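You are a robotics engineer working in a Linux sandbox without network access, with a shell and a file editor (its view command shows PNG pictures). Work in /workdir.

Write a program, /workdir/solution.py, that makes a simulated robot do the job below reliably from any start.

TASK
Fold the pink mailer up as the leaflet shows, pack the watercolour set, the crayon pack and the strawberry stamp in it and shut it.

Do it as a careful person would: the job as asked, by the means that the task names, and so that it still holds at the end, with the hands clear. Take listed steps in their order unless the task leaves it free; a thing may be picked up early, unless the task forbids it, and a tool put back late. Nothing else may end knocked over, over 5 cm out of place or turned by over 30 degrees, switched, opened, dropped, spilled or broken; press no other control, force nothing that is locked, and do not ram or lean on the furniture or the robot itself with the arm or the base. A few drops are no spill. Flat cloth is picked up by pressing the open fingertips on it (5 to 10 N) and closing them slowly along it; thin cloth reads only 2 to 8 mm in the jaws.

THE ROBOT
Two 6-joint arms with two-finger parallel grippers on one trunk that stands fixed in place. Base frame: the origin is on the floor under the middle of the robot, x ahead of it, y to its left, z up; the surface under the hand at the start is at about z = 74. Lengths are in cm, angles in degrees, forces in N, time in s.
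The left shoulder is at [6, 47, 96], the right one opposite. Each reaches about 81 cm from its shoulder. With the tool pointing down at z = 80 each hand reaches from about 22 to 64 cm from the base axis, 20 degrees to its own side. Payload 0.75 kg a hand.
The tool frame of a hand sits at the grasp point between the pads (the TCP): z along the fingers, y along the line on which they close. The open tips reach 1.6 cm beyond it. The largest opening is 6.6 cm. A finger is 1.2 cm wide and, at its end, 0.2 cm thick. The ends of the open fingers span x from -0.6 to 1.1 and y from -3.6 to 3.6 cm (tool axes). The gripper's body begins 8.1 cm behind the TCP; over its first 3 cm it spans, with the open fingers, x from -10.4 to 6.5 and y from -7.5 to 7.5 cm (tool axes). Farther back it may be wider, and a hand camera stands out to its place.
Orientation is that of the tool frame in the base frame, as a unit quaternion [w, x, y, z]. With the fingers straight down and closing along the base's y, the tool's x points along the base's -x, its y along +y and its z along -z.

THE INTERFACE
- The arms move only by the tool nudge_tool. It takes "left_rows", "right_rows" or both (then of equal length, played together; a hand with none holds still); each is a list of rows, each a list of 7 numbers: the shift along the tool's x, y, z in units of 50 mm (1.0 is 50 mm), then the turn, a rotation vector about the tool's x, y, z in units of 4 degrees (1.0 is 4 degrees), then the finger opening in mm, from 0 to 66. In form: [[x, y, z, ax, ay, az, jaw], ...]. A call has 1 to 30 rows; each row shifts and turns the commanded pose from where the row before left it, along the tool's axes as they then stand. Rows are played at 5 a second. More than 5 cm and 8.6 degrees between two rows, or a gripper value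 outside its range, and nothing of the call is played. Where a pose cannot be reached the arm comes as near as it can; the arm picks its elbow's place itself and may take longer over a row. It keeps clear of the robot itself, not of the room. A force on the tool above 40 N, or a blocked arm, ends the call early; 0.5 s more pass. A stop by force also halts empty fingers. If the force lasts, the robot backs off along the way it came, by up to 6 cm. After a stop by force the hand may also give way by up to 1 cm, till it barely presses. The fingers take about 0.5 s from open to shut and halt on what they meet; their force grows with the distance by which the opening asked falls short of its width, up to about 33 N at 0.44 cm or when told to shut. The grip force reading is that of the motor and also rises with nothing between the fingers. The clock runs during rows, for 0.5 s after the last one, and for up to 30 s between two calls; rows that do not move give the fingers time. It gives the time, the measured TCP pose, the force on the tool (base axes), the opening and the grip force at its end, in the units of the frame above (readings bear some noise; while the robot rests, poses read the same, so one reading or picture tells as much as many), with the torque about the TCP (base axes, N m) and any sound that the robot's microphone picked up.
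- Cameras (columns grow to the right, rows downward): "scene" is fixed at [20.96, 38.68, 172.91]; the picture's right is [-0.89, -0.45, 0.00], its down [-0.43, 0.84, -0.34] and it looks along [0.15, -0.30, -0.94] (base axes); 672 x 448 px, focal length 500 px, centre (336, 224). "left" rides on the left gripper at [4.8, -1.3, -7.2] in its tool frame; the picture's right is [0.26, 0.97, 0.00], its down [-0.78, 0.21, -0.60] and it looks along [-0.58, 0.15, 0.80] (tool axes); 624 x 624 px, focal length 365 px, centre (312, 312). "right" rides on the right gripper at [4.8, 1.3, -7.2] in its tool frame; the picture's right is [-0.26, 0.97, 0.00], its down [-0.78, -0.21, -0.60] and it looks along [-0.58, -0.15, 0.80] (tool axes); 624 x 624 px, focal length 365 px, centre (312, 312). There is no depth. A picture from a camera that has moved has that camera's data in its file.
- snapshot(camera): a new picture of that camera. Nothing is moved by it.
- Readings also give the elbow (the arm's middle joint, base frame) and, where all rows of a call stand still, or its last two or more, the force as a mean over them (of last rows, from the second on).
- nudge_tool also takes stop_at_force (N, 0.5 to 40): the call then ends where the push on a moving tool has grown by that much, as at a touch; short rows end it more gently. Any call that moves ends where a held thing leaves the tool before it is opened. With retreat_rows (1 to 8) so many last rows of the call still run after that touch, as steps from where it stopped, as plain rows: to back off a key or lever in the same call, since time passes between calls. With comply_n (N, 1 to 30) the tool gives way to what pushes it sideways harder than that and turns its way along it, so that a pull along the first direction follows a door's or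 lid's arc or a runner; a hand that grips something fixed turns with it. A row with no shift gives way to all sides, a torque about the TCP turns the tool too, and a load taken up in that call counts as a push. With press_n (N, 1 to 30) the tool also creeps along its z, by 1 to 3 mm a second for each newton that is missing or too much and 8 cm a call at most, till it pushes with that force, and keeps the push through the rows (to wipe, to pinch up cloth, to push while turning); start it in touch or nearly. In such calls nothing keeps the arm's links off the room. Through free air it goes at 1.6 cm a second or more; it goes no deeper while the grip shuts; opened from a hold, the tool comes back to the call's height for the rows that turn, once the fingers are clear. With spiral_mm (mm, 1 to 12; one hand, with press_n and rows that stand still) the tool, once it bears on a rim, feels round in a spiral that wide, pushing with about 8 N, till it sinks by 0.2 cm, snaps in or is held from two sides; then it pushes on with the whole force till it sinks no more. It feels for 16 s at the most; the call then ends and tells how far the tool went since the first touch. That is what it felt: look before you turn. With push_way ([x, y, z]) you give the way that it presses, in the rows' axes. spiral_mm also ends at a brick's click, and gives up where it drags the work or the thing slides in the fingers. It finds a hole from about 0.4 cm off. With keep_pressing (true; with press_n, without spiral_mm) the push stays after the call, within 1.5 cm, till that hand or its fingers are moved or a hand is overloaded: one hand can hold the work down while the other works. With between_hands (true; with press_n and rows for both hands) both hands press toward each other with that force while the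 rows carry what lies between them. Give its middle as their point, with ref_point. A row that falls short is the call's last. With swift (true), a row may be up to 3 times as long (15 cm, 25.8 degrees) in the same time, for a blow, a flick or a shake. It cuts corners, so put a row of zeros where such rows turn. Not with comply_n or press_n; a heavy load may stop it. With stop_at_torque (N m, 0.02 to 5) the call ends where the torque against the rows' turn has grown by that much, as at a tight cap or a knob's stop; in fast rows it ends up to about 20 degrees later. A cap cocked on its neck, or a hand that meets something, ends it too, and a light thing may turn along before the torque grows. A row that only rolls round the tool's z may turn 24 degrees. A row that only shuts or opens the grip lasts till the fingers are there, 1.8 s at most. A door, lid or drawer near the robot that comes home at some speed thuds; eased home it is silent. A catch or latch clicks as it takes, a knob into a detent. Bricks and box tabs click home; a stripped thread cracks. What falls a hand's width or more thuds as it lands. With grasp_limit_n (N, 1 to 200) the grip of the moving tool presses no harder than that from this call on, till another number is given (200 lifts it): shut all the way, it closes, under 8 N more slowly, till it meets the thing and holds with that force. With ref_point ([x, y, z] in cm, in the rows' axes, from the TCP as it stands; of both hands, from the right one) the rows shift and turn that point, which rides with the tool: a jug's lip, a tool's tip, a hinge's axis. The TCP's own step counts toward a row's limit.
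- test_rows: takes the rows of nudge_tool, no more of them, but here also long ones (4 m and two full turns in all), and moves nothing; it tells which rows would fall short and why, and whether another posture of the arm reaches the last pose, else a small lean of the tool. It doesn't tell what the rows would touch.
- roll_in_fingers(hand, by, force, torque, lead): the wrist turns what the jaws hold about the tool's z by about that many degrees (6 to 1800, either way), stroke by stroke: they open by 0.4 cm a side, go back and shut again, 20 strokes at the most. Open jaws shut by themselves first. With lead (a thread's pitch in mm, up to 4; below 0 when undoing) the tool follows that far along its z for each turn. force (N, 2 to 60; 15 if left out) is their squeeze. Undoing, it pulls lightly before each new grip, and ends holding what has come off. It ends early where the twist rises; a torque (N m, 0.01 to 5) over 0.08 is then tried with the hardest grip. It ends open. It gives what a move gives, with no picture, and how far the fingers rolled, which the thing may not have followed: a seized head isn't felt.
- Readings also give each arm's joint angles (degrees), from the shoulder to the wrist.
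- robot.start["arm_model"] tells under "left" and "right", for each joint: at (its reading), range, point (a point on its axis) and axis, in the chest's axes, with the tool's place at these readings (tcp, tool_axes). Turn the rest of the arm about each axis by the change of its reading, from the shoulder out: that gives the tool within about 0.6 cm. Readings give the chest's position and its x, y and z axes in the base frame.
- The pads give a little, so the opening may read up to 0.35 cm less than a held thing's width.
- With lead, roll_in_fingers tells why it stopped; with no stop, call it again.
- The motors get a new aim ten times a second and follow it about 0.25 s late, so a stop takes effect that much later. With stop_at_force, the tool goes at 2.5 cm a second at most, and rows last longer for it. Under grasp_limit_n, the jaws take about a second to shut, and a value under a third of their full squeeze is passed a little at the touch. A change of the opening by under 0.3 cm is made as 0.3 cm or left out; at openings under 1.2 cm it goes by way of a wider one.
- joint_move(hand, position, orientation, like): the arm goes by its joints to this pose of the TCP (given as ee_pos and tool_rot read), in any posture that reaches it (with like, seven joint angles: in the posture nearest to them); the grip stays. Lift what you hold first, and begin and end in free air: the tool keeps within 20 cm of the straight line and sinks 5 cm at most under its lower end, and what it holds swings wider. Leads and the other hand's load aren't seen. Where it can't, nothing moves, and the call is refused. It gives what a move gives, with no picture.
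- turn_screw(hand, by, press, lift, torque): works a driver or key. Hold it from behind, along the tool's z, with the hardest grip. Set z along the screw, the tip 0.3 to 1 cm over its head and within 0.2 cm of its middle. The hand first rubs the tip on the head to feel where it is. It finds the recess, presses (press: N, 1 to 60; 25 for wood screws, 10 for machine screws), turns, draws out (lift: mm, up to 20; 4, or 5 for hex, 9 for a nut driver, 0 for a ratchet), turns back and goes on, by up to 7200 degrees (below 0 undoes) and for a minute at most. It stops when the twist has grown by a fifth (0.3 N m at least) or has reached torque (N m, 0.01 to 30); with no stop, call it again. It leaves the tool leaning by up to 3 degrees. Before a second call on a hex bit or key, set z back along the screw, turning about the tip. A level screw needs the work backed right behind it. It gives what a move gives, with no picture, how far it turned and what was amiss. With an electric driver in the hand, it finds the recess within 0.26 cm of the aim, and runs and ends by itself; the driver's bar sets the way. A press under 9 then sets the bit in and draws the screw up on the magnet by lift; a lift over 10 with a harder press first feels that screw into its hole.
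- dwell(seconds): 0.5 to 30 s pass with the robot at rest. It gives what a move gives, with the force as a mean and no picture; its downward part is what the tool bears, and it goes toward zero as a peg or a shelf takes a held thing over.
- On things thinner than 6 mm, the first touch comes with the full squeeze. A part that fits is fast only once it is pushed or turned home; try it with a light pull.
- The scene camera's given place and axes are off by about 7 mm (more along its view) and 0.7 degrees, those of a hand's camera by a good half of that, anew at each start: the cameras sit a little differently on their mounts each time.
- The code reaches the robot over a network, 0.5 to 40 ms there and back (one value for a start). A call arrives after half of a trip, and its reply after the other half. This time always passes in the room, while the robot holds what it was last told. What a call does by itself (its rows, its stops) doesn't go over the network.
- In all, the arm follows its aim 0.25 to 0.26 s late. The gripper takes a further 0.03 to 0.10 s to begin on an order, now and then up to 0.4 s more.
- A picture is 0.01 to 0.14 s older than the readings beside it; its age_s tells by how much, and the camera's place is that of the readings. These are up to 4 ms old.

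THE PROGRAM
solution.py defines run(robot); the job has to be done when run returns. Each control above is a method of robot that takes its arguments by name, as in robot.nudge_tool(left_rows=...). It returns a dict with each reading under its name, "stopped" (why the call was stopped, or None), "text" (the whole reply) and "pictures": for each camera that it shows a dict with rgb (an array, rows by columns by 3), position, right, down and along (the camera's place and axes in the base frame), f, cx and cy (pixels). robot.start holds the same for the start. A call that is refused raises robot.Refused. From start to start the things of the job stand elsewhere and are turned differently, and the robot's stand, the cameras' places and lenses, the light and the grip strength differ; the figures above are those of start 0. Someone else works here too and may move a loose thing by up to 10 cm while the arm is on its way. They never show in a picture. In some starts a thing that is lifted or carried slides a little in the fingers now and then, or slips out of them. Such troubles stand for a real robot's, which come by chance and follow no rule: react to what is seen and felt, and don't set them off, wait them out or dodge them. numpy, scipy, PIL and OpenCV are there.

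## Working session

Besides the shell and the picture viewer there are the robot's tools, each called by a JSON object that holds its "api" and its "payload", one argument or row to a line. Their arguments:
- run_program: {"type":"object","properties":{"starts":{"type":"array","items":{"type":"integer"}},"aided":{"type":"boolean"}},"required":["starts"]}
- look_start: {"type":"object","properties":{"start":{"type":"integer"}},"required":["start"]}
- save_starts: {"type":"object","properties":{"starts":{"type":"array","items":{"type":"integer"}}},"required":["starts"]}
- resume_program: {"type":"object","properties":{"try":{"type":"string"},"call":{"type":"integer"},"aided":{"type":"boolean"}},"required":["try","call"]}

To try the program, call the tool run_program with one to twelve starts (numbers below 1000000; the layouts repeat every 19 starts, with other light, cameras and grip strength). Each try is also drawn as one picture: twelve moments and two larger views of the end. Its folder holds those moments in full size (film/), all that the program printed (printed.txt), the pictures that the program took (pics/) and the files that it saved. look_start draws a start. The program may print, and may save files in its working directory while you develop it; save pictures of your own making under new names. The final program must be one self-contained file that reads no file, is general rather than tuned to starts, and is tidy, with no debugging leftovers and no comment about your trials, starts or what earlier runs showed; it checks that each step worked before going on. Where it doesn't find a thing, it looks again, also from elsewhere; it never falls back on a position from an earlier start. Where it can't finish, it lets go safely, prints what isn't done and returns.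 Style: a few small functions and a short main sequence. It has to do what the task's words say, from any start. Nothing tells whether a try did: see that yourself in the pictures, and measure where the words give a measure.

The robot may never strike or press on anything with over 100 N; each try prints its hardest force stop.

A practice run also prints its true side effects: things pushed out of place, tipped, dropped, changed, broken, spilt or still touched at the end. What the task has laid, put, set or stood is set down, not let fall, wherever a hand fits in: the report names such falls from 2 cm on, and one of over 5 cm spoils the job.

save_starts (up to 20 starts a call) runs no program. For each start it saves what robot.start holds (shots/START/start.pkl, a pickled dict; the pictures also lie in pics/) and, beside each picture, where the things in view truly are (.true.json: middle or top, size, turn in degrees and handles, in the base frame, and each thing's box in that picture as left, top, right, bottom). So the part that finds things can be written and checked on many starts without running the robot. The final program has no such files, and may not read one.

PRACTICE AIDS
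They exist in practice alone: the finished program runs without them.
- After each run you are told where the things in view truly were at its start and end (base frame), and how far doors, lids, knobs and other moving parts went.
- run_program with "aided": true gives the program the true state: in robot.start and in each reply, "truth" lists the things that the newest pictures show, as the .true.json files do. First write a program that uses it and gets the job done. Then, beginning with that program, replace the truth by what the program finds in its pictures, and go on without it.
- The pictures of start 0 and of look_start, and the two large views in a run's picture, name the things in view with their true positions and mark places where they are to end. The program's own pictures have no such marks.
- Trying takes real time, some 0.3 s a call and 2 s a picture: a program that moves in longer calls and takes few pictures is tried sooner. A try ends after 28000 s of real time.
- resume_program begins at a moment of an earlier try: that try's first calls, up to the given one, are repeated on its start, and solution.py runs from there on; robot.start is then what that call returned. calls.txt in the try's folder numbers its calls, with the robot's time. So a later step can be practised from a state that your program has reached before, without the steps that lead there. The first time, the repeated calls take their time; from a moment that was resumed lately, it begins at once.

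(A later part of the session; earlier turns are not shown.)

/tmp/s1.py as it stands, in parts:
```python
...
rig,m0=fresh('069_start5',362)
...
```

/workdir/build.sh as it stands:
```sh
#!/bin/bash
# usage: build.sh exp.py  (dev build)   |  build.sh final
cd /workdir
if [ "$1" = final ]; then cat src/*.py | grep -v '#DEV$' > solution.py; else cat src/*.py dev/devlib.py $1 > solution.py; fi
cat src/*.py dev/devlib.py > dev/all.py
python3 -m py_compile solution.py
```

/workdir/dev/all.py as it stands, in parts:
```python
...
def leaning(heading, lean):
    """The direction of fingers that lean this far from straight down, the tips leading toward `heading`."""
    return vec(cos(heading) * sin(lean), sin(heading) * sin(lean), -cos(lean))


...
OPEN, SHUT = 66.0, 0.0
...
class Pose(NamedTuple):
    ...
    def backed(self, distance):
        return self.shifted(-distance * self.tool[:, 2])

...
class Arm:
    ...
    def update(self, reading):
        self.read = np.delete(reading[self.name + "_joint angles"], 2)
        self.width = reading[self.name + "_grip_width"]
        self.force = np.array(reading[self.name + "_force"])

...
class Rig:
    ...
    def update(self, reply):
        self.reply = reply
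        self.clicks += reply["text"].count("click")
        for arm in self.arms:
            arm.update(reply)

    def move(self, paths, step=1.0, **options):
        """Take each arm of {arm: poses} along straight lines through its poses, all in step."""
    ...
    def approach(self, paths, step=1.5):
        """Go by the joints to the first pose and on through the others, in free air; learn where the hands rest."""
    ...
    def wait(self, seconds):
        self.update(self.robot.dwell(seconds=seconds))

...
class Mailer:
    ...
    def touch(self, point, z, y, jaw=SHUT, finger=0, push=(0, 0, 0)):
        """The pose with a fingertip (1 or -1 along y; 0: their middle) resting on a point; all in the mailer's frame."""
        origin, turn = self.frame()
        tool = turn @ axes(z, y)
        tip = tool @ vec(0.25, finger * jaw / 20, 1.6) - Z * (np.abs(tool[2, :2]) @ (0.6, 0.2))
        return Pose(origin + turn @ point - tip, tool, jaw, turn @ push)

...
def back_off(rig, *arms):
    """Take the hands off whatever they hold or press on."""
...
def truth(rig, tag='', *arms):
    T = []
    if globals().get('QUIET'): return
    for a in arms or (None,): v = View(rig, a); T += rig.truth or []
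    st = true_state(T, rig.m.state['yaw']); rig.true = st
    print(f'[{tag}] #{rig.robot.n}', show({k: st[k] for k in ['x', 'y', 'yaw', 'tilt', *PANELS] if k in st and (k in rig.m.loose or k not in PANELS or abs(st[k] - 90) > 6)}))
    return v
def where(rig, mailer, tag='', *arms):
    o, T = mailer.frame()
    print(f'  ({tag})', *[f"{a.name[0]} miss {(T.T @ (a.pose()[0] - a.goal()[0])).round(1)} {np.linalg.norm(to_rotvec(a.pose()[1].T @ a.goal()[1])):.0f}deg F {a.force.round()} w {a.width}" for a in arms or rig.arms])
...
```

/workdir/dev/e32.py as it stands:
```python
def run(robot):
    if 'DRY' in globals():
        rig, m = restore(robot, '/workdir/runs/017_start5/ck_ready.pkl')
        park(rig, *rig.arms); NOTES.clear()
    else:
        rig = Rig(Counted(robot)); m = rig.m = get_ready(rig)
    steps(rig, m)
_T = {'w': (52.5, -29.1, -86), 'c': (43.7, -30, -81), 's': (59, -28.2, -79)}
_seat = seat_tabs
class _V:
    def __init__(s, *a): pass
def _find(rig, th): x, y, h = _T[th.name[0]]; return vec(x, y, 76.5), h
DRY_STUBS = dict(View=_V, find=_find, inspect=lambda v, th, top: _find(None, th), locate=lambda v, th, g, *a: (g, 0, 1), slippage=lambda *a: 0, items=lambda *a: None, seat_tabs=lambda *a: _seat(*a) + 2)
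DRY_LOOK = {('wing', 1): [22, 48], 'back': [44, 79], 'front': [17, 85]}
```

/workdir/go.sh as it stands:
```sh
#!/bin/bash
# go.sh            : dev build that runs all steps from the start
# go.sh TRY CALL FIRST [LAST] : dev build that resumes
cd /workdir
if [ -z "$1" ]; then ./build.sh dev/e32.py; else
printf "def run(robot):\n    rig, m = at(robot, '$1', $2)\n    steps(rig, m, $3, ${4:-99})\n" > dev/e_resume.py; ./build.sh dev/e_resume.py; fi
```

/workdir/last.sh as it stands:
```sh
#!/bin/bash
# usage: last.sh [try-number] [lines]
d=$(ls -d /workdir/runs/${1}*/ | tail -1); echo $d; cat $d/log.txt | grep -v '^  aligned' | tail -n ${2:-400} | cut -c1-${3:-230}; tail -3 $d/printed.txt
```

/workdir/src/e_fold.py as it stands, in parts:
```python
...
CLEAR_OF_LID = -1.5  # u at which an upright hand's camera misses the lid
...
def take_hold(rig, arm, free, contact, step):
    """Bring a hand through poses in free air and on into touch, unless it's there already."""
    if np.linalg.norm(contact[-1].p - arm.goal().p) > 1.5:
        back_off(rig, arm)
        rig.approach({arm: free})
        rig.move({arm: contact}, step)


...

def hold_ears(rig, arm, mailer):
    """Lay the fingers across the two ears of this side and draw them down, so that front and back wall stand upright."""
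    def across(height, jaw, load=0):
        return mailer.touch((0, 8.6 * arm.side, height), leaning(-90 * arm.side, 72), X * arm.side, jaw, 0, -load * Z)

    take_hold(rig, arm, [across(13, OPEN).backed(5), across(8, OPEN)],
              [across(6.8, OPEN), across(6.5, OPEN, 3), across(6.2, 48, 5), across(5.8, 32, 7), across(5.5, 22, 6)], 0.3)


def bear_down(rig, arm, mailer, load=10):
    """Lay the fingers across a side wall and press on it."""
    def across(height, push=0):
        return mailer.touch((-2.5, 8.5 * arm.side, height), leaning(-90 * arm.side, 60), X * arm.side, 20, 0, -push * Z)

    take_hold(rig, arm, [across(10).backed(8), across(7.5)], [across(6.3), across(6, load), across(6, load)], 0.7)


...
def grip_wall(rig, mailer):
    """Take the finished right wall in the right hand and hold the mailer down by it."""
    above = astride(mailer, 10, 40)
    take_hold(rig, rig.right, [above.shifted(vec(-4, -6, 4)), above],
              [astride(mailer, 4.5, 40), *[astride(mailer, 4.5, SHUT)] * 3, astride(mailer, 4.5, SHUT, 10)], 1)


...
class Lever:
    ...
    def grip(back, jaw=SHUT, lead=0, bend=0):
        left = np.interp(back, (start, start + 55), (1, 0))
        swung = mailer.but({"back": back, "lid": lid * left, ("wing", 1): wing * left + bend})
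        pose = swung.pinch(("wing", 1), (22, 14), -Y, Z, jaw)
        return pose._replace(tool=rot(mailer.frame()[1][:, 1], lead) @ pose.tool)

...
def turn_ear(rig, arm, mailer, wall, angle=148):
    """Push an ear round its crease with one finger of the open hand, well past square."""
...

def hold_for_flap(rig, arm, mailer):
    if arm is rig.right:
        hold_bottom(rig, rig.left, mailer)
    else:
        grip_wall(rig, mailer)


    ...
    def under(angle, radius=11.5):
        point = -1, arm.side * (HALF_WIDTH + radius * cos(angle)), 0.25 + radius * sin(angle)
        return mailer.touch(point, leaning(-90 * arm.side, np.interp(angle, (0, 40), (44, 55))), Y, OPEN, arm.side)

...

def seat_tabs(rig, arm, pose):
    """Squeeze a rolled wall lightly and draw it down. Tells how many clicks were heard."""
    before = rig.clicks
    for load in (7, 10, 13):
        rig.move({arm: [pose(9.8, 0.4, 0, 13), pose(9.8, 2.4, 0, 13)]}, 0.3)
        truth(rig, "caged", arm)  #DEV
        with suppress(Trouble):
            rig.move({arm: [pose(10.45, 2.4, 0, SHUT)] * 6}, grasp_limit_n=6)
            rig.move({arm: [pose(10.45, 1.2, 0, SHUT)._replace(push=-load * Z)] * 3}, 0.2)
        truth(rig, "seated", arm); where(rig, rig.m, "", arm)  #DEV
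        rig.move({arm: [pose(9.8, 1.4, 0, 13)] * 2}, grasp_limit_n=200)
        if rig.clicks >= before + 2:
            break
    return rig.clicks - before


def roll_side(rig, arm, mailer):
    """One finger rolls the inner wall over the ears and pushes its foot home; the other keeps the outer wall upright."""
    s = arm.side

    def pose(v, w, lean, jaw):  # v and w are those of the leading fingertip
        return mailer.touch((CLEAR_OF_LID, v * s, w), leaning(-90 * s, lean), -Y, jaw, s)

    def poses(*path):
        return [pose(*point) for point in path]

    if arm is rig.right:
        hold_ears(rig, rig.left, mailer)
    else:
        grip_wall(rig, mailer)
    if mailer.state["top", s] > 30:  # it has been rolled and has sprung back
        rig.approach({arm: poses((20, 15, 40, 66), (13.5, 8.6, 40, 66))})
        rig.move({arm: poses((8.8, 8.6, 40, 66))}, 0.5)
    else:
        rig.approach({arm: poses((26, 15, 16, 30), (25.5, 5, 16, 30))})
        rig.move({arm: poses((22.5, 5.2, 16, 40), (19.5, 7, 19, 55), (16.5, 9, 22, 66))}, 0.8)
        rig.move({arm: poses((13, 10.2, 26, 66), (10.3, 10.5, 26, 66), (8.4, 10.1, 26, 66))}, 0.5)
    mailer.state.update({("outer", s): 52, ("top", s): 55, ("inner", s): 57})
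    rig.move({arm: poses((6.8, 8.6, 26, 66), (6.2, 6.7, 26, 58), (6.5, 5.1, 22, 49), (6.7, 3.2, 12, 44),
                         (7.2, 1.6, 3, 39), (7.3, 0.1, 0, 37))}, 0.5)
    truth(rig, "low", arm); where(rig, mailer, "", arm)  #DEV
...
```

```bash
cd /workdir; for d in $(ls -d runs/*/ | tail -2); do echo $d; grep -v '^  aligned' $d/log.txt | cut -c1-160; done
```

```text
runs/082_start18/
AT ('078_start18', 221, 'right') 0.3
resumed from state 221 at call 221
[held] #226 x=35.8 y=11.8 yaw=-5 front=85 back=84 lid=6 Lfe=82 Lbe=81 Rfe=84
     tip [ 12.6 -51.4  26.3] [ 4. -0. -4.] 6.61
STOP stopped in row 30 (right hand): the held thing left the tool; the commanded pose is now th [-0.5  0.7  3.6] [ 8.  13.3  2.9]
[rolled] #234 x=35.8 y=11.8 yaw=-5 front=85 back=84 lid=6 Lbe=81 Rfe=91 Rbe=91 Ro=90 Rt=83 Ri=53
     tip [-0.9 -7.7  4.5] [-11. -22.   7.] 3.5
[low] #236 x=35.8 y=11.8 yaw=-5 front=85 back=85 lid=6 Lbe=80 Rfe=90 Rbe=90 Ro=90 Rt=92 Ri=63
     tip [-0.4 -7.3  1. ] [ -5. -15.  12.] 3.81
STOP stopped in row 6 (right hand): the held thing left the tool; the commanded pose is now the [-1.1  0.7  4.2] [-0.2 -1.6 -0.4]
[caged] #241 x=35.8 y=12.3 yaw=-6 front=85 back=85 lid=6 Lbe=84 Rfe=90 Rbe=90 Ro=90 Rt=70 Ri=107
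     tip [-1.1 -9.4  0.5] [ -9. -16.   4.] 1.43
[shut] #243 x=35.8 y=12.3 yaw=-6 front=85 back=85 lid=6 Lbe=84 Rfe=90 Rbe=90 Ro=90 Rt=69 Ri=109
     tip [-1.1 -9.6  0.5] [ 8. 14. -1.] 1.09
[open] #245 x=35.8 y=12.3 yaw=-6 front=85 back=85 lid=6 Lbe=84 Rfe=90 Rbe=90 Ro=90 Rt=69 Ri=109
     tip [-1.1 -9.4  0.5] [-4. -6. -2.] 1.4
[out] #247 x=35.8 y=12.3 yaw=-6 front=85 back=85 lid=6 Lfe=88 Lbe=85 Rfe=84 Rbe=84 Ro=51 Rt=48 Ri=64
     tip [-1.1 -9.1 12. ] [ 9. 13. -5.] 6.41
runs/083_start4/
AT ('078_start4', 222, 'right') 0.2
resumed from state 222 at call 222
[held] #227 x=35.0 y=12.3 yaw=-5 front=90 back=88 lid=6 Lfe=81 Lbe=81 Rfe=86
     tip [ 12.7 -51.3  27.2] [ 4.  1. -3.] 6.59
[rolled] #233 x=35.0 y=12.3 yaw=-5 front=90 back=88 lid=5 Lfe=82 Lbe=82 Rfe=90 Rbe=90 Ro=89 Rt=98 Ri=34
     tip [-1.3 -7.4  4.6] [ -6. -15.   4.] 3.63
[low] #235 x=35.0 y=12.3 yaw=-5 front=90 back=88 lid=5 Lfe=82 Lbe=83 Rfe=90 Rbe=90 Ro=89 Rt=98 Ri=55
     tip [-0.9 -6.9  0.6] [-0. -3.  6.] 3.97
[caged] #237 x=34.9 y=12.3 yaw=-6 front=90 back=88 lid=6 Lfe=84 Lbe=83 Rfe=90 Rbe=90 Ro=90 Rt=71 Ri=104
     tip [-1.3 -9.4  0.9] [11. 25. -6.] 1.47
[shut] #239 x=34.8 y=12.3 yaw=-6 front=90 back=88 lid=6 Lfe=84 Lbe=82 Rfe=90 Rbe=90 Ro=90 Rt=70 Ri=106
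     tip [-1.3 -9.5  0.9] [ 4. 11. -7.] 1.36
[open] #241 x=34.9 y=12.3 yaw=-6 front=90 back=88 lid=6 Lfe=84 Lbe=83 Rfe=90 Rbe=90 Ro=90 Rt=78 Ri=101
     tip [-1.2 -9.8  0.8] [ 8. 15. -5.] 1.28
[out] #243 x=34.9 y=12.3 yaw=-6 front=91 back=88 lid=5 Lfe=84 Lbe=83 Rfe=90 Rbe=90 Ro=90 Rt=79 Ri=100
     tip [-1.4 -9.  12. ] [ 7. 13. -5.] 6.38
```

```bash
cd /workdir && python3 - <<'E'
import re
p='src/e_fold.py'; s=open(p).read()
a=s.index('def seat_tabs'); 
s=s[:a]+'''def seat_tabs(rig, arm, pose):
    """Squeeze a rolled wall, then draw it down through a light grip. Tells whether its tabs clicked."""
    before = rig.clicks
    for squeeze in (6, 8, 10):
        rig.move({arm: [pose(9.8, 1.7, 0, 13), *[pose(10.45, 1.7, 0, SHUT)] * 3]}, 0.3)
        truth(rig, "squeezed", arm); where(rig, rig.m, "", arm)  #DEV
        with suppress(Trouble):
            rig.move({arm: [pose(10.45, 1.7, 0, SHUT)] * 2 + [pose(10.45, 0.7, 0, SHUT)._replace(push=-2 * squeeze * Z)] * 3},
                     0.2, grasp_limit_n=squeeze)
        truth(rig, "seated", arm); where(rig, rig.m, "", arm)  #DEV
        rig.move({arm: [pose(9.7, 0.7, 0, 15)] * 2}, grasp_limit_n=200)
        if rig.clicks > before:
            return True
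    return False


def roll_side(rig, arm, mailer):
    """One finger rolls the inner wall over the ears and pushes its foot home; the other keeps the outer wall upright."""
    s = arm.side

    def pose(v, w, lean, jaw):  # v and w are those of the leading fingertip
        return mailer.touch((CLEAR_OF_LID, v * s, w), leaning(-90 * s, lean), -Y, jaw, s)

    def poses(*path):
        return [pose(*point) for point in path]

    if arm is rig.right:
        hold_ears(rig, rig.left, mailer)
    else:
        grip_wall(rig, mailer)
    if mailer.state["top", s] > 30:  # it has been rolled and has sprung back
        rig.approach({arm: poses((20, 15, 45, 66), (14, 9.6, 45, 66))})
        rig.move({arm: poses((8.6, 8.6, 40, 66))}, 0.5)
    else:
        rig.approach({arm: poses((26, 15, 16, 30), (25.5, 5, 16, 30))})
        rig.move({arm: poses((22.5, 5.2, 16, 40), (19.5, 7, 19, 55), (16.5, 8.6, 22, 66))}, 0.8)
        rig.move({arm: poses((13, 9.6, 26, 66), (10.3, 9.7, 26, 66), (8.8, 9.2, 24, 60))}, 0.5)
    mailer.state.update({("outer", s): 52, ("top", s): 55, ("inner", s): 57})
    rig.move({arm: poses((7.8, 8, 20, 50), (7.6, 6.6, 15, 42), (7.7, 5.2, 10, 37), (7.8, 4, 5, 35), (7.4, 1.3, 0, 38))}, 0.5)
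    truth(rig, "low", arm); where(rig, mailer, "", arm)  #DEV
    clicked = seat_tabs(rig, arm, pose)
    rig.move({arm: poses((7.3, 1.6, 3, 42), (7.3, 3.6, 10, 46), (6.8, 6, 22, 58), (7, 8.8, 26, 66), (9, 12, 26, 66))}, 0.7)
    if clicked:
        locked = {"front": 88, "back": 88, **{(name, s): 90 for name in ("outer", "top", "inner", "front ear", "back ear")}}
        mailer.state.update({**locked, ("tabs", s): 2})
        mailer.loose = [name for name in mailer.loose if name not in locked]
        bear_down(rig, arm, mailer, 14)
    back_off(rig, arm)
'''
s=s.replace('''[across(6.8, OPEN), across(6.5, OPEN, 3), across(6.2, 48, 5), across(5.8, 32, 7), across(5.5, 22, 6)], 0.3)''','''[across(6.8, OPEN), across(6.5, OPEN, 3), across(6.2, 48, 5), across(5.8, 32, 8), across(5.3, 22, 10)], 0.3)''')
s=s.replace('''def hold_for_flap(''','''def push_ears(rig, arm, mailer):
    """Push both ears of a side in at once, as they have to stand clear of the side flap."""
    def between(v):
        return mailer.touch((0, v * arm.side, 3.2), leaning(-90 * arm.side, 45), X * arm.side, OPEN)

    rig.approach({arm: [between(14).backed(10), between(13.5)]})
    rig.move({arm: [between(6.2)]}, 0.6)
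    rig.wait(3)
    rig.move({arm: [between(12), between(13).backed(9)]})


def hold_for_flap(''')
s=s.replace('''    hold_for_flap(rig, arm, mailer)
    rig.approach({arm: [under(30, 21), under(5, 15.2)]})''','''    hold_for_flap(rig, arm, mailer)
    if arm is rig.left:
        push_ears(rig, arm, mailer)
        truth(rig, "ears", None)  #DEV
    rig.approach({arm: [under(30, 21), under(5, 15.2)]})''')
open(p,'w').write(s)
p='dev/e32.py'; s=open(p).read()
s=s.replace('_seat(*a) + 2','_seat(*a) or True'); open(p,'w').write(s)
E
cat dev/dryf.sh; ./go.sh; dev/dryf.sh dev/e32.py 2>&1 | tail -40
```

```text
#!/bin/bash
cd /workdir; ./build.sh $1 && python3 dev/dry.py $2 | grep -v '^drag:.*\(dummy-wing\|finger-back ear\|rail-plate 2\)'
6 turn_ears:942/turn_ear:934 r rail-wing R 0.1; cam-other hand 1.4; finger-front ear R 0.0
6 turn_ears:942/turn_ear:931 r cam-wing R 0.4
7 slide:803/back_off:658 l rail-front 1.0; rail-lid 1.2
7 hold_bottom:748/hold:744 l rail-front 1.0; rail-lid 1.2
7 kink_flap:967/pry:851 l rail-front 1.0; rail-lid 1.2
9 hold_ears:756/back_off:658 l rail-front 1.0; rail-lid 1.2
9 roll_side:1024 r dummy-plate 1.9
9 roll_side:1025 r dummy-plate 2.0; finger-inner R 0.2
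9 roll_side:1026 r finger-inner R 0.2
9 roll_side:1028 r finger-inner R 0.0; finger-front ear R 0.1
9 <lambda>:1543/seat_tabs:994 r finger-front ear R 0.0; finger-inner R 0.0
9 <lambda>:1543/seat_tabs:997 r finger-front ear R 0.3; finger-inner R 0.0; cam-inner R 1.1
9 <lambda>:1543/seat_tabs:1000 r cam-inner R 1.1; finger-front ear R 0.1; finger-inner R 0.0
9 roll_side:1031 r finger-front ear R 0.3; finger-inner R 0.0
11 lift_flap:980/push_ears:951 l rail-wing L 0.0; finger-front ear L 0.1; finger-back ear L 0.1
11 lift_flap:980/push_ears:953 l rail-wing L 0.0; finger-front ear L 0.0; finger-back ear L 0.0
12 roll_side:1025 l finger-inner L 0.2
12 roll_side:1026 l finger-inner L 0.2
12 roll_side:1028 l finger-inner L 0.0; finger-front ear L 0.1
12 <lambda>:1543/seat_tabs:994 l finger-front ear L 0.0; finger-inner L 0.0
12 <lambda>:1543/seat_tabs:997 l finger-front ear L 0.2; finger-inner L 0.0; cam-inner L 1.1
12 <lambda>:1543/seat_tabs:1000 l cam-inner L 1.1; finger-front ear L 0.1; finger-inner L 0.0
12 roll_side:1031 l finger-front ear L 0.2; finger-inner L 0.0
13 pack:1222/carry:786 r rail-lid 0.1; rail-wing R 0.1; cam-wing R 0.0; wrist-lid 0.3; wrist-wing R 0.0; finger-wing R 0.1; cam-lid 0.0; wrist-tuck 0.8
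13 pack:1227/put:1200 r cam-lid 0.7; cam-tuck 0.6; dummy-plate 2.5
13 pack:1227/put:1203 r cam-lid 0.7; dummy-plate 2.5; cam-tuck 0.6
14 pack:1227/put:1200 r cam-lid 0.7; cam-tuck 0.6
14 pack:1227/put:1203 r cam-lid 0.7; cam-tuck 0.6
15 pack:1227/put:1196 SWEEP r dummy-wing R 2.5
15 pack:1227/put:1200 r rail-lid 0.9; rail-tuck 0.8; rail-wing L 0.9; rail-plate 1.7
15 pack:1227/put:1203 r rail-plate 1.7; rail-lid 0.9; rail-wing L 0.9; finger-front 0.4; rail-tuck 0.8
15 pack:1232/packed:1210 SWEEP r rail-lid 2.4; rail-tuck 2.4; tip-front 2.6
16 fold_wing:1269 l cam-wing L 0.1; rail-wing L 0.2; dummy-wing L 0.4
16 fold_wing:1271 l rail-wing L 0.2; cam-wing L 0.1; dummy-wing L 0.4
17 crease_tuck:1251 r rail-wing R 1.2
17 crease_tuck:1253 r rail-wing R 1.2
18 fold_wing:1269 r cam-wing R 0.1; rail-wing R 0.2; dummy-wing R 0.3
18 fold_wing:1271 r rail-wing R 0.3; cam-wing R 0.1; dummy-wing R 0.3
19 close_lid:1294 r finger-lid 0.1; finger-wing R 0.1
19 close_lid:1296 r finger-lid 0.1; finger-wing R 0.1
```

```bash
cd /workdir && sed -i 's/return mailer.touch((0, v \* arm.side, 3.2), leaning(-90 \* arm.side, 45), X \* arm.side, OPEN)/return mailer.touch((-0.1, v * arm.side, 3.2), leaning(-78 * arm.side, 52), X * arm.side, OPEN)/' src/e_fold.py && dev/dryf.sh dev/e32.py 3 2>&1 | grep push_ears; ./go.sh; python3 dev/fuzz.py 20 | tail
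```

```text
  File "solution.py", line 950, in push_ears
11 lift_flap:980/push_ears:950 SWEEP l tip-wing L 3.6
FAIL 11 lift_flap:980/push_ears:950 8 [("left hand can't reach [35.8 18.3 81.5]", [41.8, 1.2, 16.0]), ("left hand can't reach [35.  20.5 83.3]", [43.3, 1.7, 19.5])]
tight ('3 push_front_wall:910/pry:847', 'left', 5) 1.9
tight ('3 push_front_wall:910/pry:851', 'left', 5) 1.5
tight ('9 roll_side:1017/hold_ears:756', 'left', 6) 1.3
tight ('10 carry:782/back_off:658', 'left', 6) 1.3
tight ('11 lift_flap:980/push_ears:950', 'left', 6) 0.5
tight ('11 lift_flap:980/push_ears:951', 'left', 6) 0.8
tight ('11 lift_flap:980/push_ears:953', 'left', 6) 1.4
tight ('12 roll_side:1024', 'left', 6) 2.4
```

```bash
cd /workdir && sed -i 's/leaning(-78 \* arm.side, 52), X \* arm.side, OPEN)/leaning(-72 * arm.side, 38), -X * arm.side, OPEN)/' src/e_fold.py && dev/dryf.sh dev/e32.py 3 2>&1 | grep -E 'push_ears|lift_flap'; ./go.sh; python3 dev/fuzz.py 20 | tail
```

```text
  File "solution.py", line 980, in lift_flap
    push_ears(rig, arm, mailer)
  File "solution.py", line 951, in push_ears
8 lift_flap:983 r finger-inner R 1.4
8 lift_flap:984 r finger-inner R 1.4; dummy-wing R 3.0
11 lift_flap:980/push_ears:950 SWEEP l tip-wing L 3.2
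11 lift_flap:980/push_ears:950 l rail-wing L 3.0
FAIL 11 lift_flap:980/push_ears:951 8 [("left hand can't reach [38.8 10.3 78.7]", [41.8, 1.2, 16.0]), ("left hand can't reach [39.4 13.4 78.7]", [43.0, 1.6, 15.3])]
FAIL 11 lift_flap:980/push_ears:950 4 [("left hand can't reach [31.9 20.5 86.6]", [40.7, 1.3, 18.4]), ("left hand can't reach [32.1 20.5 86.6]", [41.2, 1.5, 19.5])]
tight ('1 swing_back_wall:880/hold:744', 'right', 3) 2.3
tight ('2 slide:803/back_off:658', 'right', 3) 2.3
tight ('9 roll_side:1017/hold_ears:756', 'left', 6) 1.5
tight ('10 carry:782/back_off:658', 'left', 6) 1.5
tight ('11 lift_flap:980/push_ears:950', 'left', 5) 0.4
tight ('11 lift_flap:980/push_ears:951', 'left', 5) 0.8
tight ('11 lift_flap:980/push_ears:953', 'left', 5) 1.4
tight ('12 roll_side:1024', 'left', 6) 2.4
```

```bash
cd /workdir && python3 - <<'E'
p='src/e_fold.py'; s=open(p).read()
a=s.index('def push_ears'); b=s.index('def hold_for_flap')
s=s[:a]+s[b:]
s=s.replace('''    if arm is rig.left:
        push_ears(rig, arm, mailer)
        truth(rig, "ears", None)  #DEV
''','''    if arm is rig.left:  # holding these ears down may have spread them over the flap
        for wall in ("front", "back"):
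            turn_ear(rig, arm, mailer, wall)
        truth(rig, "ears", None)  #DEV
''')
open(p,'w').write(s)
E
dev/dryf.sh dev/e32.py 2 2>&1 | grep -E 'lift_flap'; ./go.sh; python3 dev/fuzz.py 30 | tail -12
```

```text
dry ok; least margin (6, '11 lift_flap:970/turn_ear:932', 'left', 5, array([ 45.,  34., 112., 121.,  14.,  43.]))
11 lift_flap:970/turn_ear:932 l rail-wing L 0.0; dummy-inner L 0.4; finger-front ear L 0.0; finger-back ear L 0.1; finger-wing L 0.1; cam-wing L 1.4; finger-front 1.1
11 lift_flap:970/turn_ear:934 l rail-wing L 0.0; dummy-inner L 0.4; finger-front ear L 0.0; finger-back ear L 0.0; finger-wing L 0.1; finger-front 1.1
11 lift_flap:970/turn_ear:931 l cam-wing L 1.0
FAIL 11 lift_flap:970/turn_ear:932 1 [("left hand can't reach [40.5  7.2 77.7]", [43.1, -0.4, 17.9])]
tight ('6 turn_ears:942/turn_ear:932', 'right', 5) 1.8
tight ('6 turn_ears:942/turn_ear:934', 'right', 5) 2.0
tight ('11 lift_flap:970/turn_ear:932', 'left', 5) 0.4
tight ('11 lift_flap:970/turn_ear:934', 'left', 5) 0.4
```

```bash
cd /workdir && python3 - <<'E'
p='src/e_fold.py'; s=open(p).read()
s=s.replace('''def hold_for_flap(''','''def push_ears(rig, arm, mailer):
    """Nudge both ears of a side in with the open hand, lest they stand over the side flap."""
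    def beside(v, w=3.4):
        return mailer.touch((-0.2, v * arm.side, w), leaning(0, 12), -X * arm.side, 60)

    rig.approach({arm: [beside(18, 11), beside(14.5)]})
    rig.move({arm: [beside(9.4), beside(9.4), beside(13), beside(18, 11)]}, 0.7)


def hold_for_flap(''')
s=s.replace('''    if arm is rig.left:  # holding these ears down may have spread them over the flap
        for wall in ("front", "back"):
            turn_ear(rig, arm, mailer, wall)
''','''    if arm is rig.left:  # holding these ears down may have spread them
        push_ears(rig, arm, mailer)
''')
open(p,'w').write(s)
E
dev/dryf.sh dev/e32.py 2.5 2>&1 | grep -E 'lift_flap'; ./go.sh; python3 dev/fuzz.py 30 | tail -12
```

```text
dry ok; least margin (6, '11 lift_flap:978/push_ears:950', 'left', 6, array([ 50.,  32.,  99., -17.,  46., 165.]))
8 lift_flap:981 r finger-inner R 1.4
8 lift_flap:982 r finger-inner R 1.4
11 lift_flap:978/push_ears:950 SWEEP l finger-wing L 2.7; tip-wing L 2.9
11 lift_flap:978/push_ears:950 l rail-wing L 1.1
11 lift_flap:978/push_ears:951 l rail-wing L 1.1; rail-lid 1.5; finger-front 1.6; finger-front ear L 0.0; finger-back ear L 1.0
11 lift_flap:980 SWEEP l finger-wing L 3.5; tip-wing L 3.9; rail-wing L 3.5
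11 lift_flap:981 l finger-inner L 1.4
11 lift_flap:982 l finger-inner L 1.4
FAIL 11 lift_flap:978/push_ears:950 3 [("left hand can't reach [35.6 18.3 85.3]", [42.0, 1.8, 19.5]), ("left hand can't reach [35.5 14.  79. ]", [40.9, 0.3, 19.5])]
FAIL 9 roll_side:1015/hold_ears:756 2 [("left hand can't reach [34.1 22.  81.1]", [33.7, 12.0, -2.4]), ("left hand can't reach [35.4 22.7 80.6]", [35.2, 12.7, -1.5])]
tight ('11 lift_flap:978/push_ears:950', 'left', 6) 0.2
tight ('11 lift_flap:978/push_ears:951', 'left', 6) 0.2
tight ('12 roll_side:1035/back_off:658', 'left', 3) 2.4
```

```bash
cd /workdir && python3 - <<'E'
p='src/e_fold.py'; s=open(p).read()
s=s.replace("leaning(0, 12), -X * arm.side, 60)","leaning(0, 13), X * arm.side, 60)")
a=s.index('def hold_ears'); b=s.index('def bear_down')
s=s[:a]+'''def hold_ears(rig, arm, mailer):
    """Lay the fingers across the two ears of this side and draw them down, so that front and back wall stand upright."""
    def across(height, jaw, load=0):
        return mailer.touch((0, (8.6 - load / 25) * arm.side, height), leaning(-93 * arm.side, 72), X * arm.side, jaw, 0, -load * Z)

    take_hold(rig, arm, [across(13, OPEN).backed(5), across(8, OPEN)],
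              [across(6.8, OPEN), across(6.5, OPEN, 3), across(6.2, 48, 5), across(5.8, 32, 8), across(5.3, 22, 10)], 0.3)


'''+s[b:]
open(p,'w').write(s)
E
dev/dryf.sh dev/e32.py 2.5 2>&1 | grep -E 'push_ears|hold_ears'; ./go.sh; python3 dev/fuzz.py 60 | tail -12
```

```text
9 hold_ears:756/back_off:658 l rail-front 1.0; rail-back 1.4; rail-lid 1.2; cam-front ear L 1.9; cam-back ear L 2.2; rail-wing L 2.3
9 roll_side:1015/hold_ears:756 l rail-wing L 1.1; finger-back ear L 0.4; finger-front ear L 0.5; cam-table 2.5
11 lift_flap:978/push_ears:950 SWEEP l dummy-tuck 2.9; finger-wing L 3.5; tip-wing L 3.6
11 lift_flap:978/push_ears:950 l rail-wing L 1.3
11 lift_flap:978/push_ears:951 l rail-lid 1.7; rail-wing L 1.2; finger-front 1.4; finger-front ear L 0.0; finger-back ear L 1.0; dummy-other hand 1.8
tight ('3 push_front_wall:910/pry:851', 'left', 5) 2.0
tight ('12 roll_side:1022', 'left', 6) 0.9
tight ('12 roll_side:1023', 'left', 6) 2.3
```

```bash
cd /workdir && ./go.sh 078_start18 221 9 13
```

```text
(no output)
```

{"api": "resume_program", "payload": {
  "try": "078_start18",
  "call": 221,
  "aided": true
}}

```text
start 18: the program ran to its end; ended at 851 s after 77 calls; force stops 0; side effects: none; picture: runs/084_start18/film.png
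truly, at the start (base frame, cm): pink mailer middle [37.6, 9.4, 74.1], turned -54.0 degrees; watercolour set middle [42.2, -26.1, 75.7], turned -67.0 degrees; pink mailer inside top [37.9, 9.7, 74.3], turned -54.0 degrees; crayon pack middle [34.2, -29.8, 75.7], turned -62.0 degrees; strawberry stamp middle [50.2, -22.4, 75.8], turned -60.0 degrees; prize board middle [42.2, -26.1, 74.4], turned -65.0 degrees; pink mailer right front ear middle [37.7, -7.3, 74.1], turned to -0.0 degrees (shut 90.0, open 0.0); pink mailer right inner wall middle [50.5, -8.0, 74.1], turned to 0.0 degrees (shut 90.0, open 0.0); pink mailer right wall top middle [48.3, -5.0, 74.1], turned to 0.0 degrees (shut 90.0, open 0.0); pink mailer right outer wall middle [46.1, -2.0, 74.1], turned to 0.0 degrees (shut 90.0, open 0.0); pink mailer front wall middle [29.6, 3.5, 74.1], turned to 0.0 degrees (shut 90.0, open 0.0); pink mailer left front ear middle [21.6, 14.4, 74.1], turned to -0.0 degrees (shut 90.0, open 0.0); pink mailer left outer wall middle [29.1, 20.9, 74.1], turned to 0.0 degrees (shut 90.0, open 0.0); pink mailer left wall top middle [26.9, 23.9, 74.1], turned to 0.0 degrees (shut 90.0, open 0.0); pink mailer back wall middle [45.7, 15.4, 74.1], turned to -0.0 degrees (shut 90.0, open 0.0); pink mailer left inner wall middle [24.7, 26.9, 74.1], turned to 0.0 degrees (shut 90.0, open 0.0)
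truly, at the end (base frame, cm): pink mailer middle [42.1, 0.8, 74.2], turned -75.0 degrees; watercolour set middle [42.2, -26.1, 75.7], turned -67.0 degrees; pink mailer inside top [42.4, 0.9, 74.3], turned -75.0 degrees; crayon pack middle [34.2, -29.8, 75.7], turned -62.0 degrees; strawberry stamp middle [50.2, -22.4, 75.8], turned -60.0 degrees; pink mailer left lid wing middle [44.8, 14.2, 87.5], turned to -1.1 degrees (shut 90.0, open 0.0); prize board middle [42.2, -26.1, 74.4], turned -65.0 degrees; pink mailer right lid wing middle [51.1, -9.5, 87.5], turned to 0.2 degrees (shut 90.0, open 0.0); pink mailer left wall top middle [39.3, 10.9, 80.9], turned to 94.8 degrees (shut 90.0, open 0.0); pink mailer right wall top middle [44.8, -9.4, 80.9], turned to 93.2 degrees (shut 90.0, open 0.0); pink mailer left back ear middle [42.9, 11.9, 77.5], turned to 89.6 degrees (shut 90.0, open 0.0); pink mailer left outer wall middle [39.2, 11.2, 77.6], turned to 89.6 degrees (shut 90.0, open 0.0); pink mailer left inner wall middle [39.4, 10.6, 77.5], turned to 85.4 degrees (shut 90.0, open 0.0); pink mailer right front ear middle [41.2, -10.3, 77.5], turned to 89.6 degrees (shut 90.0, open 0.0); pink mailer tuck flap middle [47.1, 2.1, 96.9], turned to 0.1 degrees (shut 90.0, open 0.0); pink mailer right outer wall middle [44.9, -9.7, 77.6], turned to 89.6 degrees (shut 90.0, open 0.0)
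truly, parts that move: pink mailer right front ear turns from 90 (shut) to 0 (open) degrees: -0 at the start, -0 to 90.3 on the way, 89.6 at the end; pink mailer right inner wall turns from 90 (shut) to 0 (open) degrees: 0 at the start, 0 to 109.4 on the way, 86.2 at the end; pink mailer right wall top turns from 90 (shut) to 0 (open) degrees: 0 at the start, 0 to 95.2 on the way, 93.2 at the end; pink mailer right outer wall turns from 90 (shut) to 0 (open) degrees: 0 at the start, 0 to 90.4 on the way, 89.6 at the end; pink mailer front wall turns from 90 (shut) to 0 (open) degrees: 0 at the start, 0 to 89.2 on the way, 89.2 at the end; pink mailer left front ear turns from 90 (shut) to 0 (open) degrees: -0 at the start, -0 to 90 on the way, 89.6 at the end; pink mailer left outer wall turns from 90 (shut) to 0 (open) degrees: 0 at the start, 0 to 90.4 on the way, 89.6 at the end; pink mailer left wall top turns from 90 (shut) to 0 (open) degrees: 0 at the start, 0 to 98.2 on the way, 94.8 at the end
```

```bash
cd /workdir; ./last.sh "" 100 170
```

```text
/workdir/runs/084_start18/
resumed from state 221 at call 221
== 9 roll_side from call 221
[low] #231 x=35.8 y=11.8 yaw=-5 front=85 back=85 lid=6 Lbe=83 Rfe=90 Rbe=90 Ro=90 Rt=95 Ri=57
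  () r miss [ 0.4 -0.1  0.2] 0deg F [ -5. -12.   6.] w 3.78
[squeezed] #233 x=35.9 y=12.0 yaw=-6 front=85 back=85 lid=6 Lbe=86 Rfe=90 Rbe=90 Ro=90 Rt=71 Ri=109
  () r miss [ 0.4 -0.   0.3] 0deg F [ 6. 10. -4.] w 0.84
  SOUND 234 heard: click, click
[seated] #235 x=35.9 y=12.0 yaw=-6 front=86 back=86 lid=6 Lbe=86 Rfe=90 Rbe=90 Ro=90 Rt=81 Ri=99
  () r miss [ 0.4 -0.1  0.4] 0deg F [-6. -9. 28.] w 0.9
[look] #245 t=698 x=35.6 y=11.9 yaw=-6 Lfe=86 Lbe=81(!86) e=1.00
== 10 kink_flap from call 245
[look] #254 t=722 x=41.6 y=1.0 yaw=16 Lfe=86 Lbe=81 e=0.96
[look] #263 t=751 x=41.7 y=0.9 yaw=15 Lfe=86 Lbe=81 Li=24 e=0.96
== 11 lift_flap from call 263
[ears] #267 x=42.1 y=0.7 yaw=15 lid=7 Lfe=87 Lbe=81 Li=18
[look] #276 t=790 x=41.8 y=0.7 yaw=15 Lfe=86 Lbe=81 Lo=38 Li=20 e=0.97
== 12 roll_side from call 276
[low] #282 x=42.1 y=0.7 yaw=15 lid=6 Lfe=90 Lbe=90 Lo=89 Lt=98 Li=54
  () l miss [-0.  -0.2  0.1] 0deg F [-10.  12.   4.] w 3.89
[squeezed] #284 x=42.1 y=0.7 yaw=15 lid=6 Lfe=90 Lbe=90 Lo=90 Lt=71 Li=110
  () l miss [ 0.1 -0.   0.1] 0deg F [ 5. -8. -4.] w 0.84
  SOUND 285 heard: click, click
[seated] #286 x=42.1 y=0.8 yaw=15 lid=6 Lfe=90 Lbe=90 Lo=90 Lt=84 Li=96
  () l miss [-0.1  0.1 -0.6] 0deg F [ 3. -6. 20.] w 0.9
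[look] #296 t=842 x=41.8 y=0.7 yaw=15 lid=8 Lw=7 e=0.93
END
```

```bash
cd /workdir && ./go.sh; cat > sum.sh <<'E'
#!/bin/bash
# sum.sh TRY : one block per start with what went wrong
cd /workdir
for d in runs/$1_start*; do echo "## ${d#runs/} $(grep -c '^END' $d/log.txt) stages: $(awk '/^== /{if(n>e)printf "%s:%d ",s,n; s=$2; n=0; e=1} /^\[look\]/{n++} /\(slid\)/{n--} END{if(n>e)printf "%s:%d ",s,n}' $d/log.txt) $(grep '^\[look\]' $d/log.txt | tail -1 | cut -c8-120)"
grep -E '^(Starting|FAILED|MOVED|   at|Not done)|thud' $d/log.txt | cut -c1-170; grep -E 'Error|Traceback' $d/printed.txt; done
E
chmod +x sum.sh; ./sum.sh 078
```

```text
## 078_start11 1 stages: 0:2 10:2 13:2 15:2 16:2  #467 t=1218 x=39.0(!38.5) y=0.3 yaw=6 lid=89 tuck=90 Lw=89(!96) Rw=96 e=0.91
## 078_start13 0 stages: 0:2 10:2 11:4  #295 t=850 x=41.0 y=0.5 yaw=15 lid=6 Lfe=91(!66) Lbe=86(!67) Lo=3 Li=31 e=0.95
FAILED Trouble("lift flap with the left hand doesn't work") ['steps:1502', 'fold:1332'] 295
## 078_start18 0 stages: 0:2 9:4  #365 t=942 x=35.4 y=13.1 yaw=-7 front=79 back=74 lid=2 Lfe=88(!82) Lbe=76 Rfe=87 Rbe=90 Ro=11 Rt=44 Ri=73 e=0.93
MOVED [29.4 10.4  6. ] [28.5 12.5 -6. ]
Starting over: stopped in row 9 (right hand): the force on the tool passed its limit at 40 N (the readings are from after the stop); the commanded pose is now the measure
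   at ['bring:817', 'slide:806', 'move:280', '_play2:1456'] 261
MOVED [36.6 15.3 -3. ] [35.7  9.6 -3. ]
MOVED [36.4 15.  -6. ] [35.  11.5 -6. ]
Starting over: the mailer doesn't slide into place
   at [] 312
Starting over: the mailer doesn't slide into place
   at [] 361
FAILED Trouble("roll side with the right hand doesn't work") ['steps:1502', 'fold:1332'] 365
## 078_start3 0 stages: 0:2 10:2 11:4  #313 t=870 x=41.8 y=0.6 yaw=15 lid=7 Lfe=87(!76) Lbe=84(!76) Lo=5 Li=24 e=0.97
FAILED Trouble("lift flap with the left hand doesn't work") ['steps:1502', 'fold:1332'] 313
## 078_start4 0 stages: 0:2 9:4  #292 t=770 x=25.9(!27.0) y=-6.1(!-5.6) yaw=-86(!-83) front=98(!77) back=35(!69) lid=-9(!5) Lfe=13(!66) Lbe=21(!65
MOVED [  7.4  14.9 -53.1] [35.4 11.9 -5.1]
Starting over: a hand fell short
   at ['bring:817', 'slide:804', 'approach:287', 'move:280', '_play2:1456'] 263
MOVED [  11.5   -6.3 -107.1] [  9.8  16.7 -47.1]
Starting over: a hand fell short
   at ['bring:817', 'slide:804', 'approach:287', 'move:280', '_play2:1456'] 276
MOVED [ 24.2  -7.2 -86. ] [  13.9   -8.7 -104. ]
Starting over: a hand fell short
   at ['bring:817', 'slide:804', 'approach:287', 'move:280', '_play2:1456'] 286
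FAILED Trouble("roll side with the right hand doesn't work") ['steps:1502', 'fold:1332'] 292
## 078_start6 0 stages: 0:2 10:2 11:4  #298 t=849 x=41.5 y=0.5 yaw=15 lid=8 Lfe=83(!70) Lbe=83 Lo=2 Li=29 e=0.99
FAILED Trouble("lift flap with the left hand doesn't work") ['steps:1502', 'fold:1332'] 298
## 078_start8 0 stages: 0:2 10:2 11:4  #310 t=877 x=41.2 y=0.7 yaw=15 Lfe=84(!73) Lbe=84(!71) Lo=3 Li=24 e=0.96
FAILED Trouble("lift flap with the left hand doesn't work") ['steps:1502', 'fold:1332'] 310
## 078_start9 0 stages: 0:2 9:4  #271 t=718 x=9.9(!43.4) y=-12.6(!-30.9) yaw=-26(!-33) front=74(!82) back=81(!66) Lfe=87(!66) Lbe=88(!65) Lw=-34 R
MOVED [ 11.   -0.2 -64.7] [35.5 11.6 -4.7]
Starting over: the right hand can't reach [  3.1 -22.9  89. ]
   at ['bring:817', 'slide:804', 'approach:286'] 254
MOVED [  3.3 -13.5 -18.2] [ 13.4   1.6 -60.2]
Starting over: the right hand can't reach [  4.8 -40.5  89. ]
   at ['bring:817', 'slide:804', 'approach:286'] 263
Starting over: the right hand can't reach [  5.6 -39.4  89. ]
   at ['bring:817', 'slide:804', 'approach:286'] 267
FAILED Trouble("roll side with the right hand doesn't work") ['steps:1502', 'fold:1332'] 271
```

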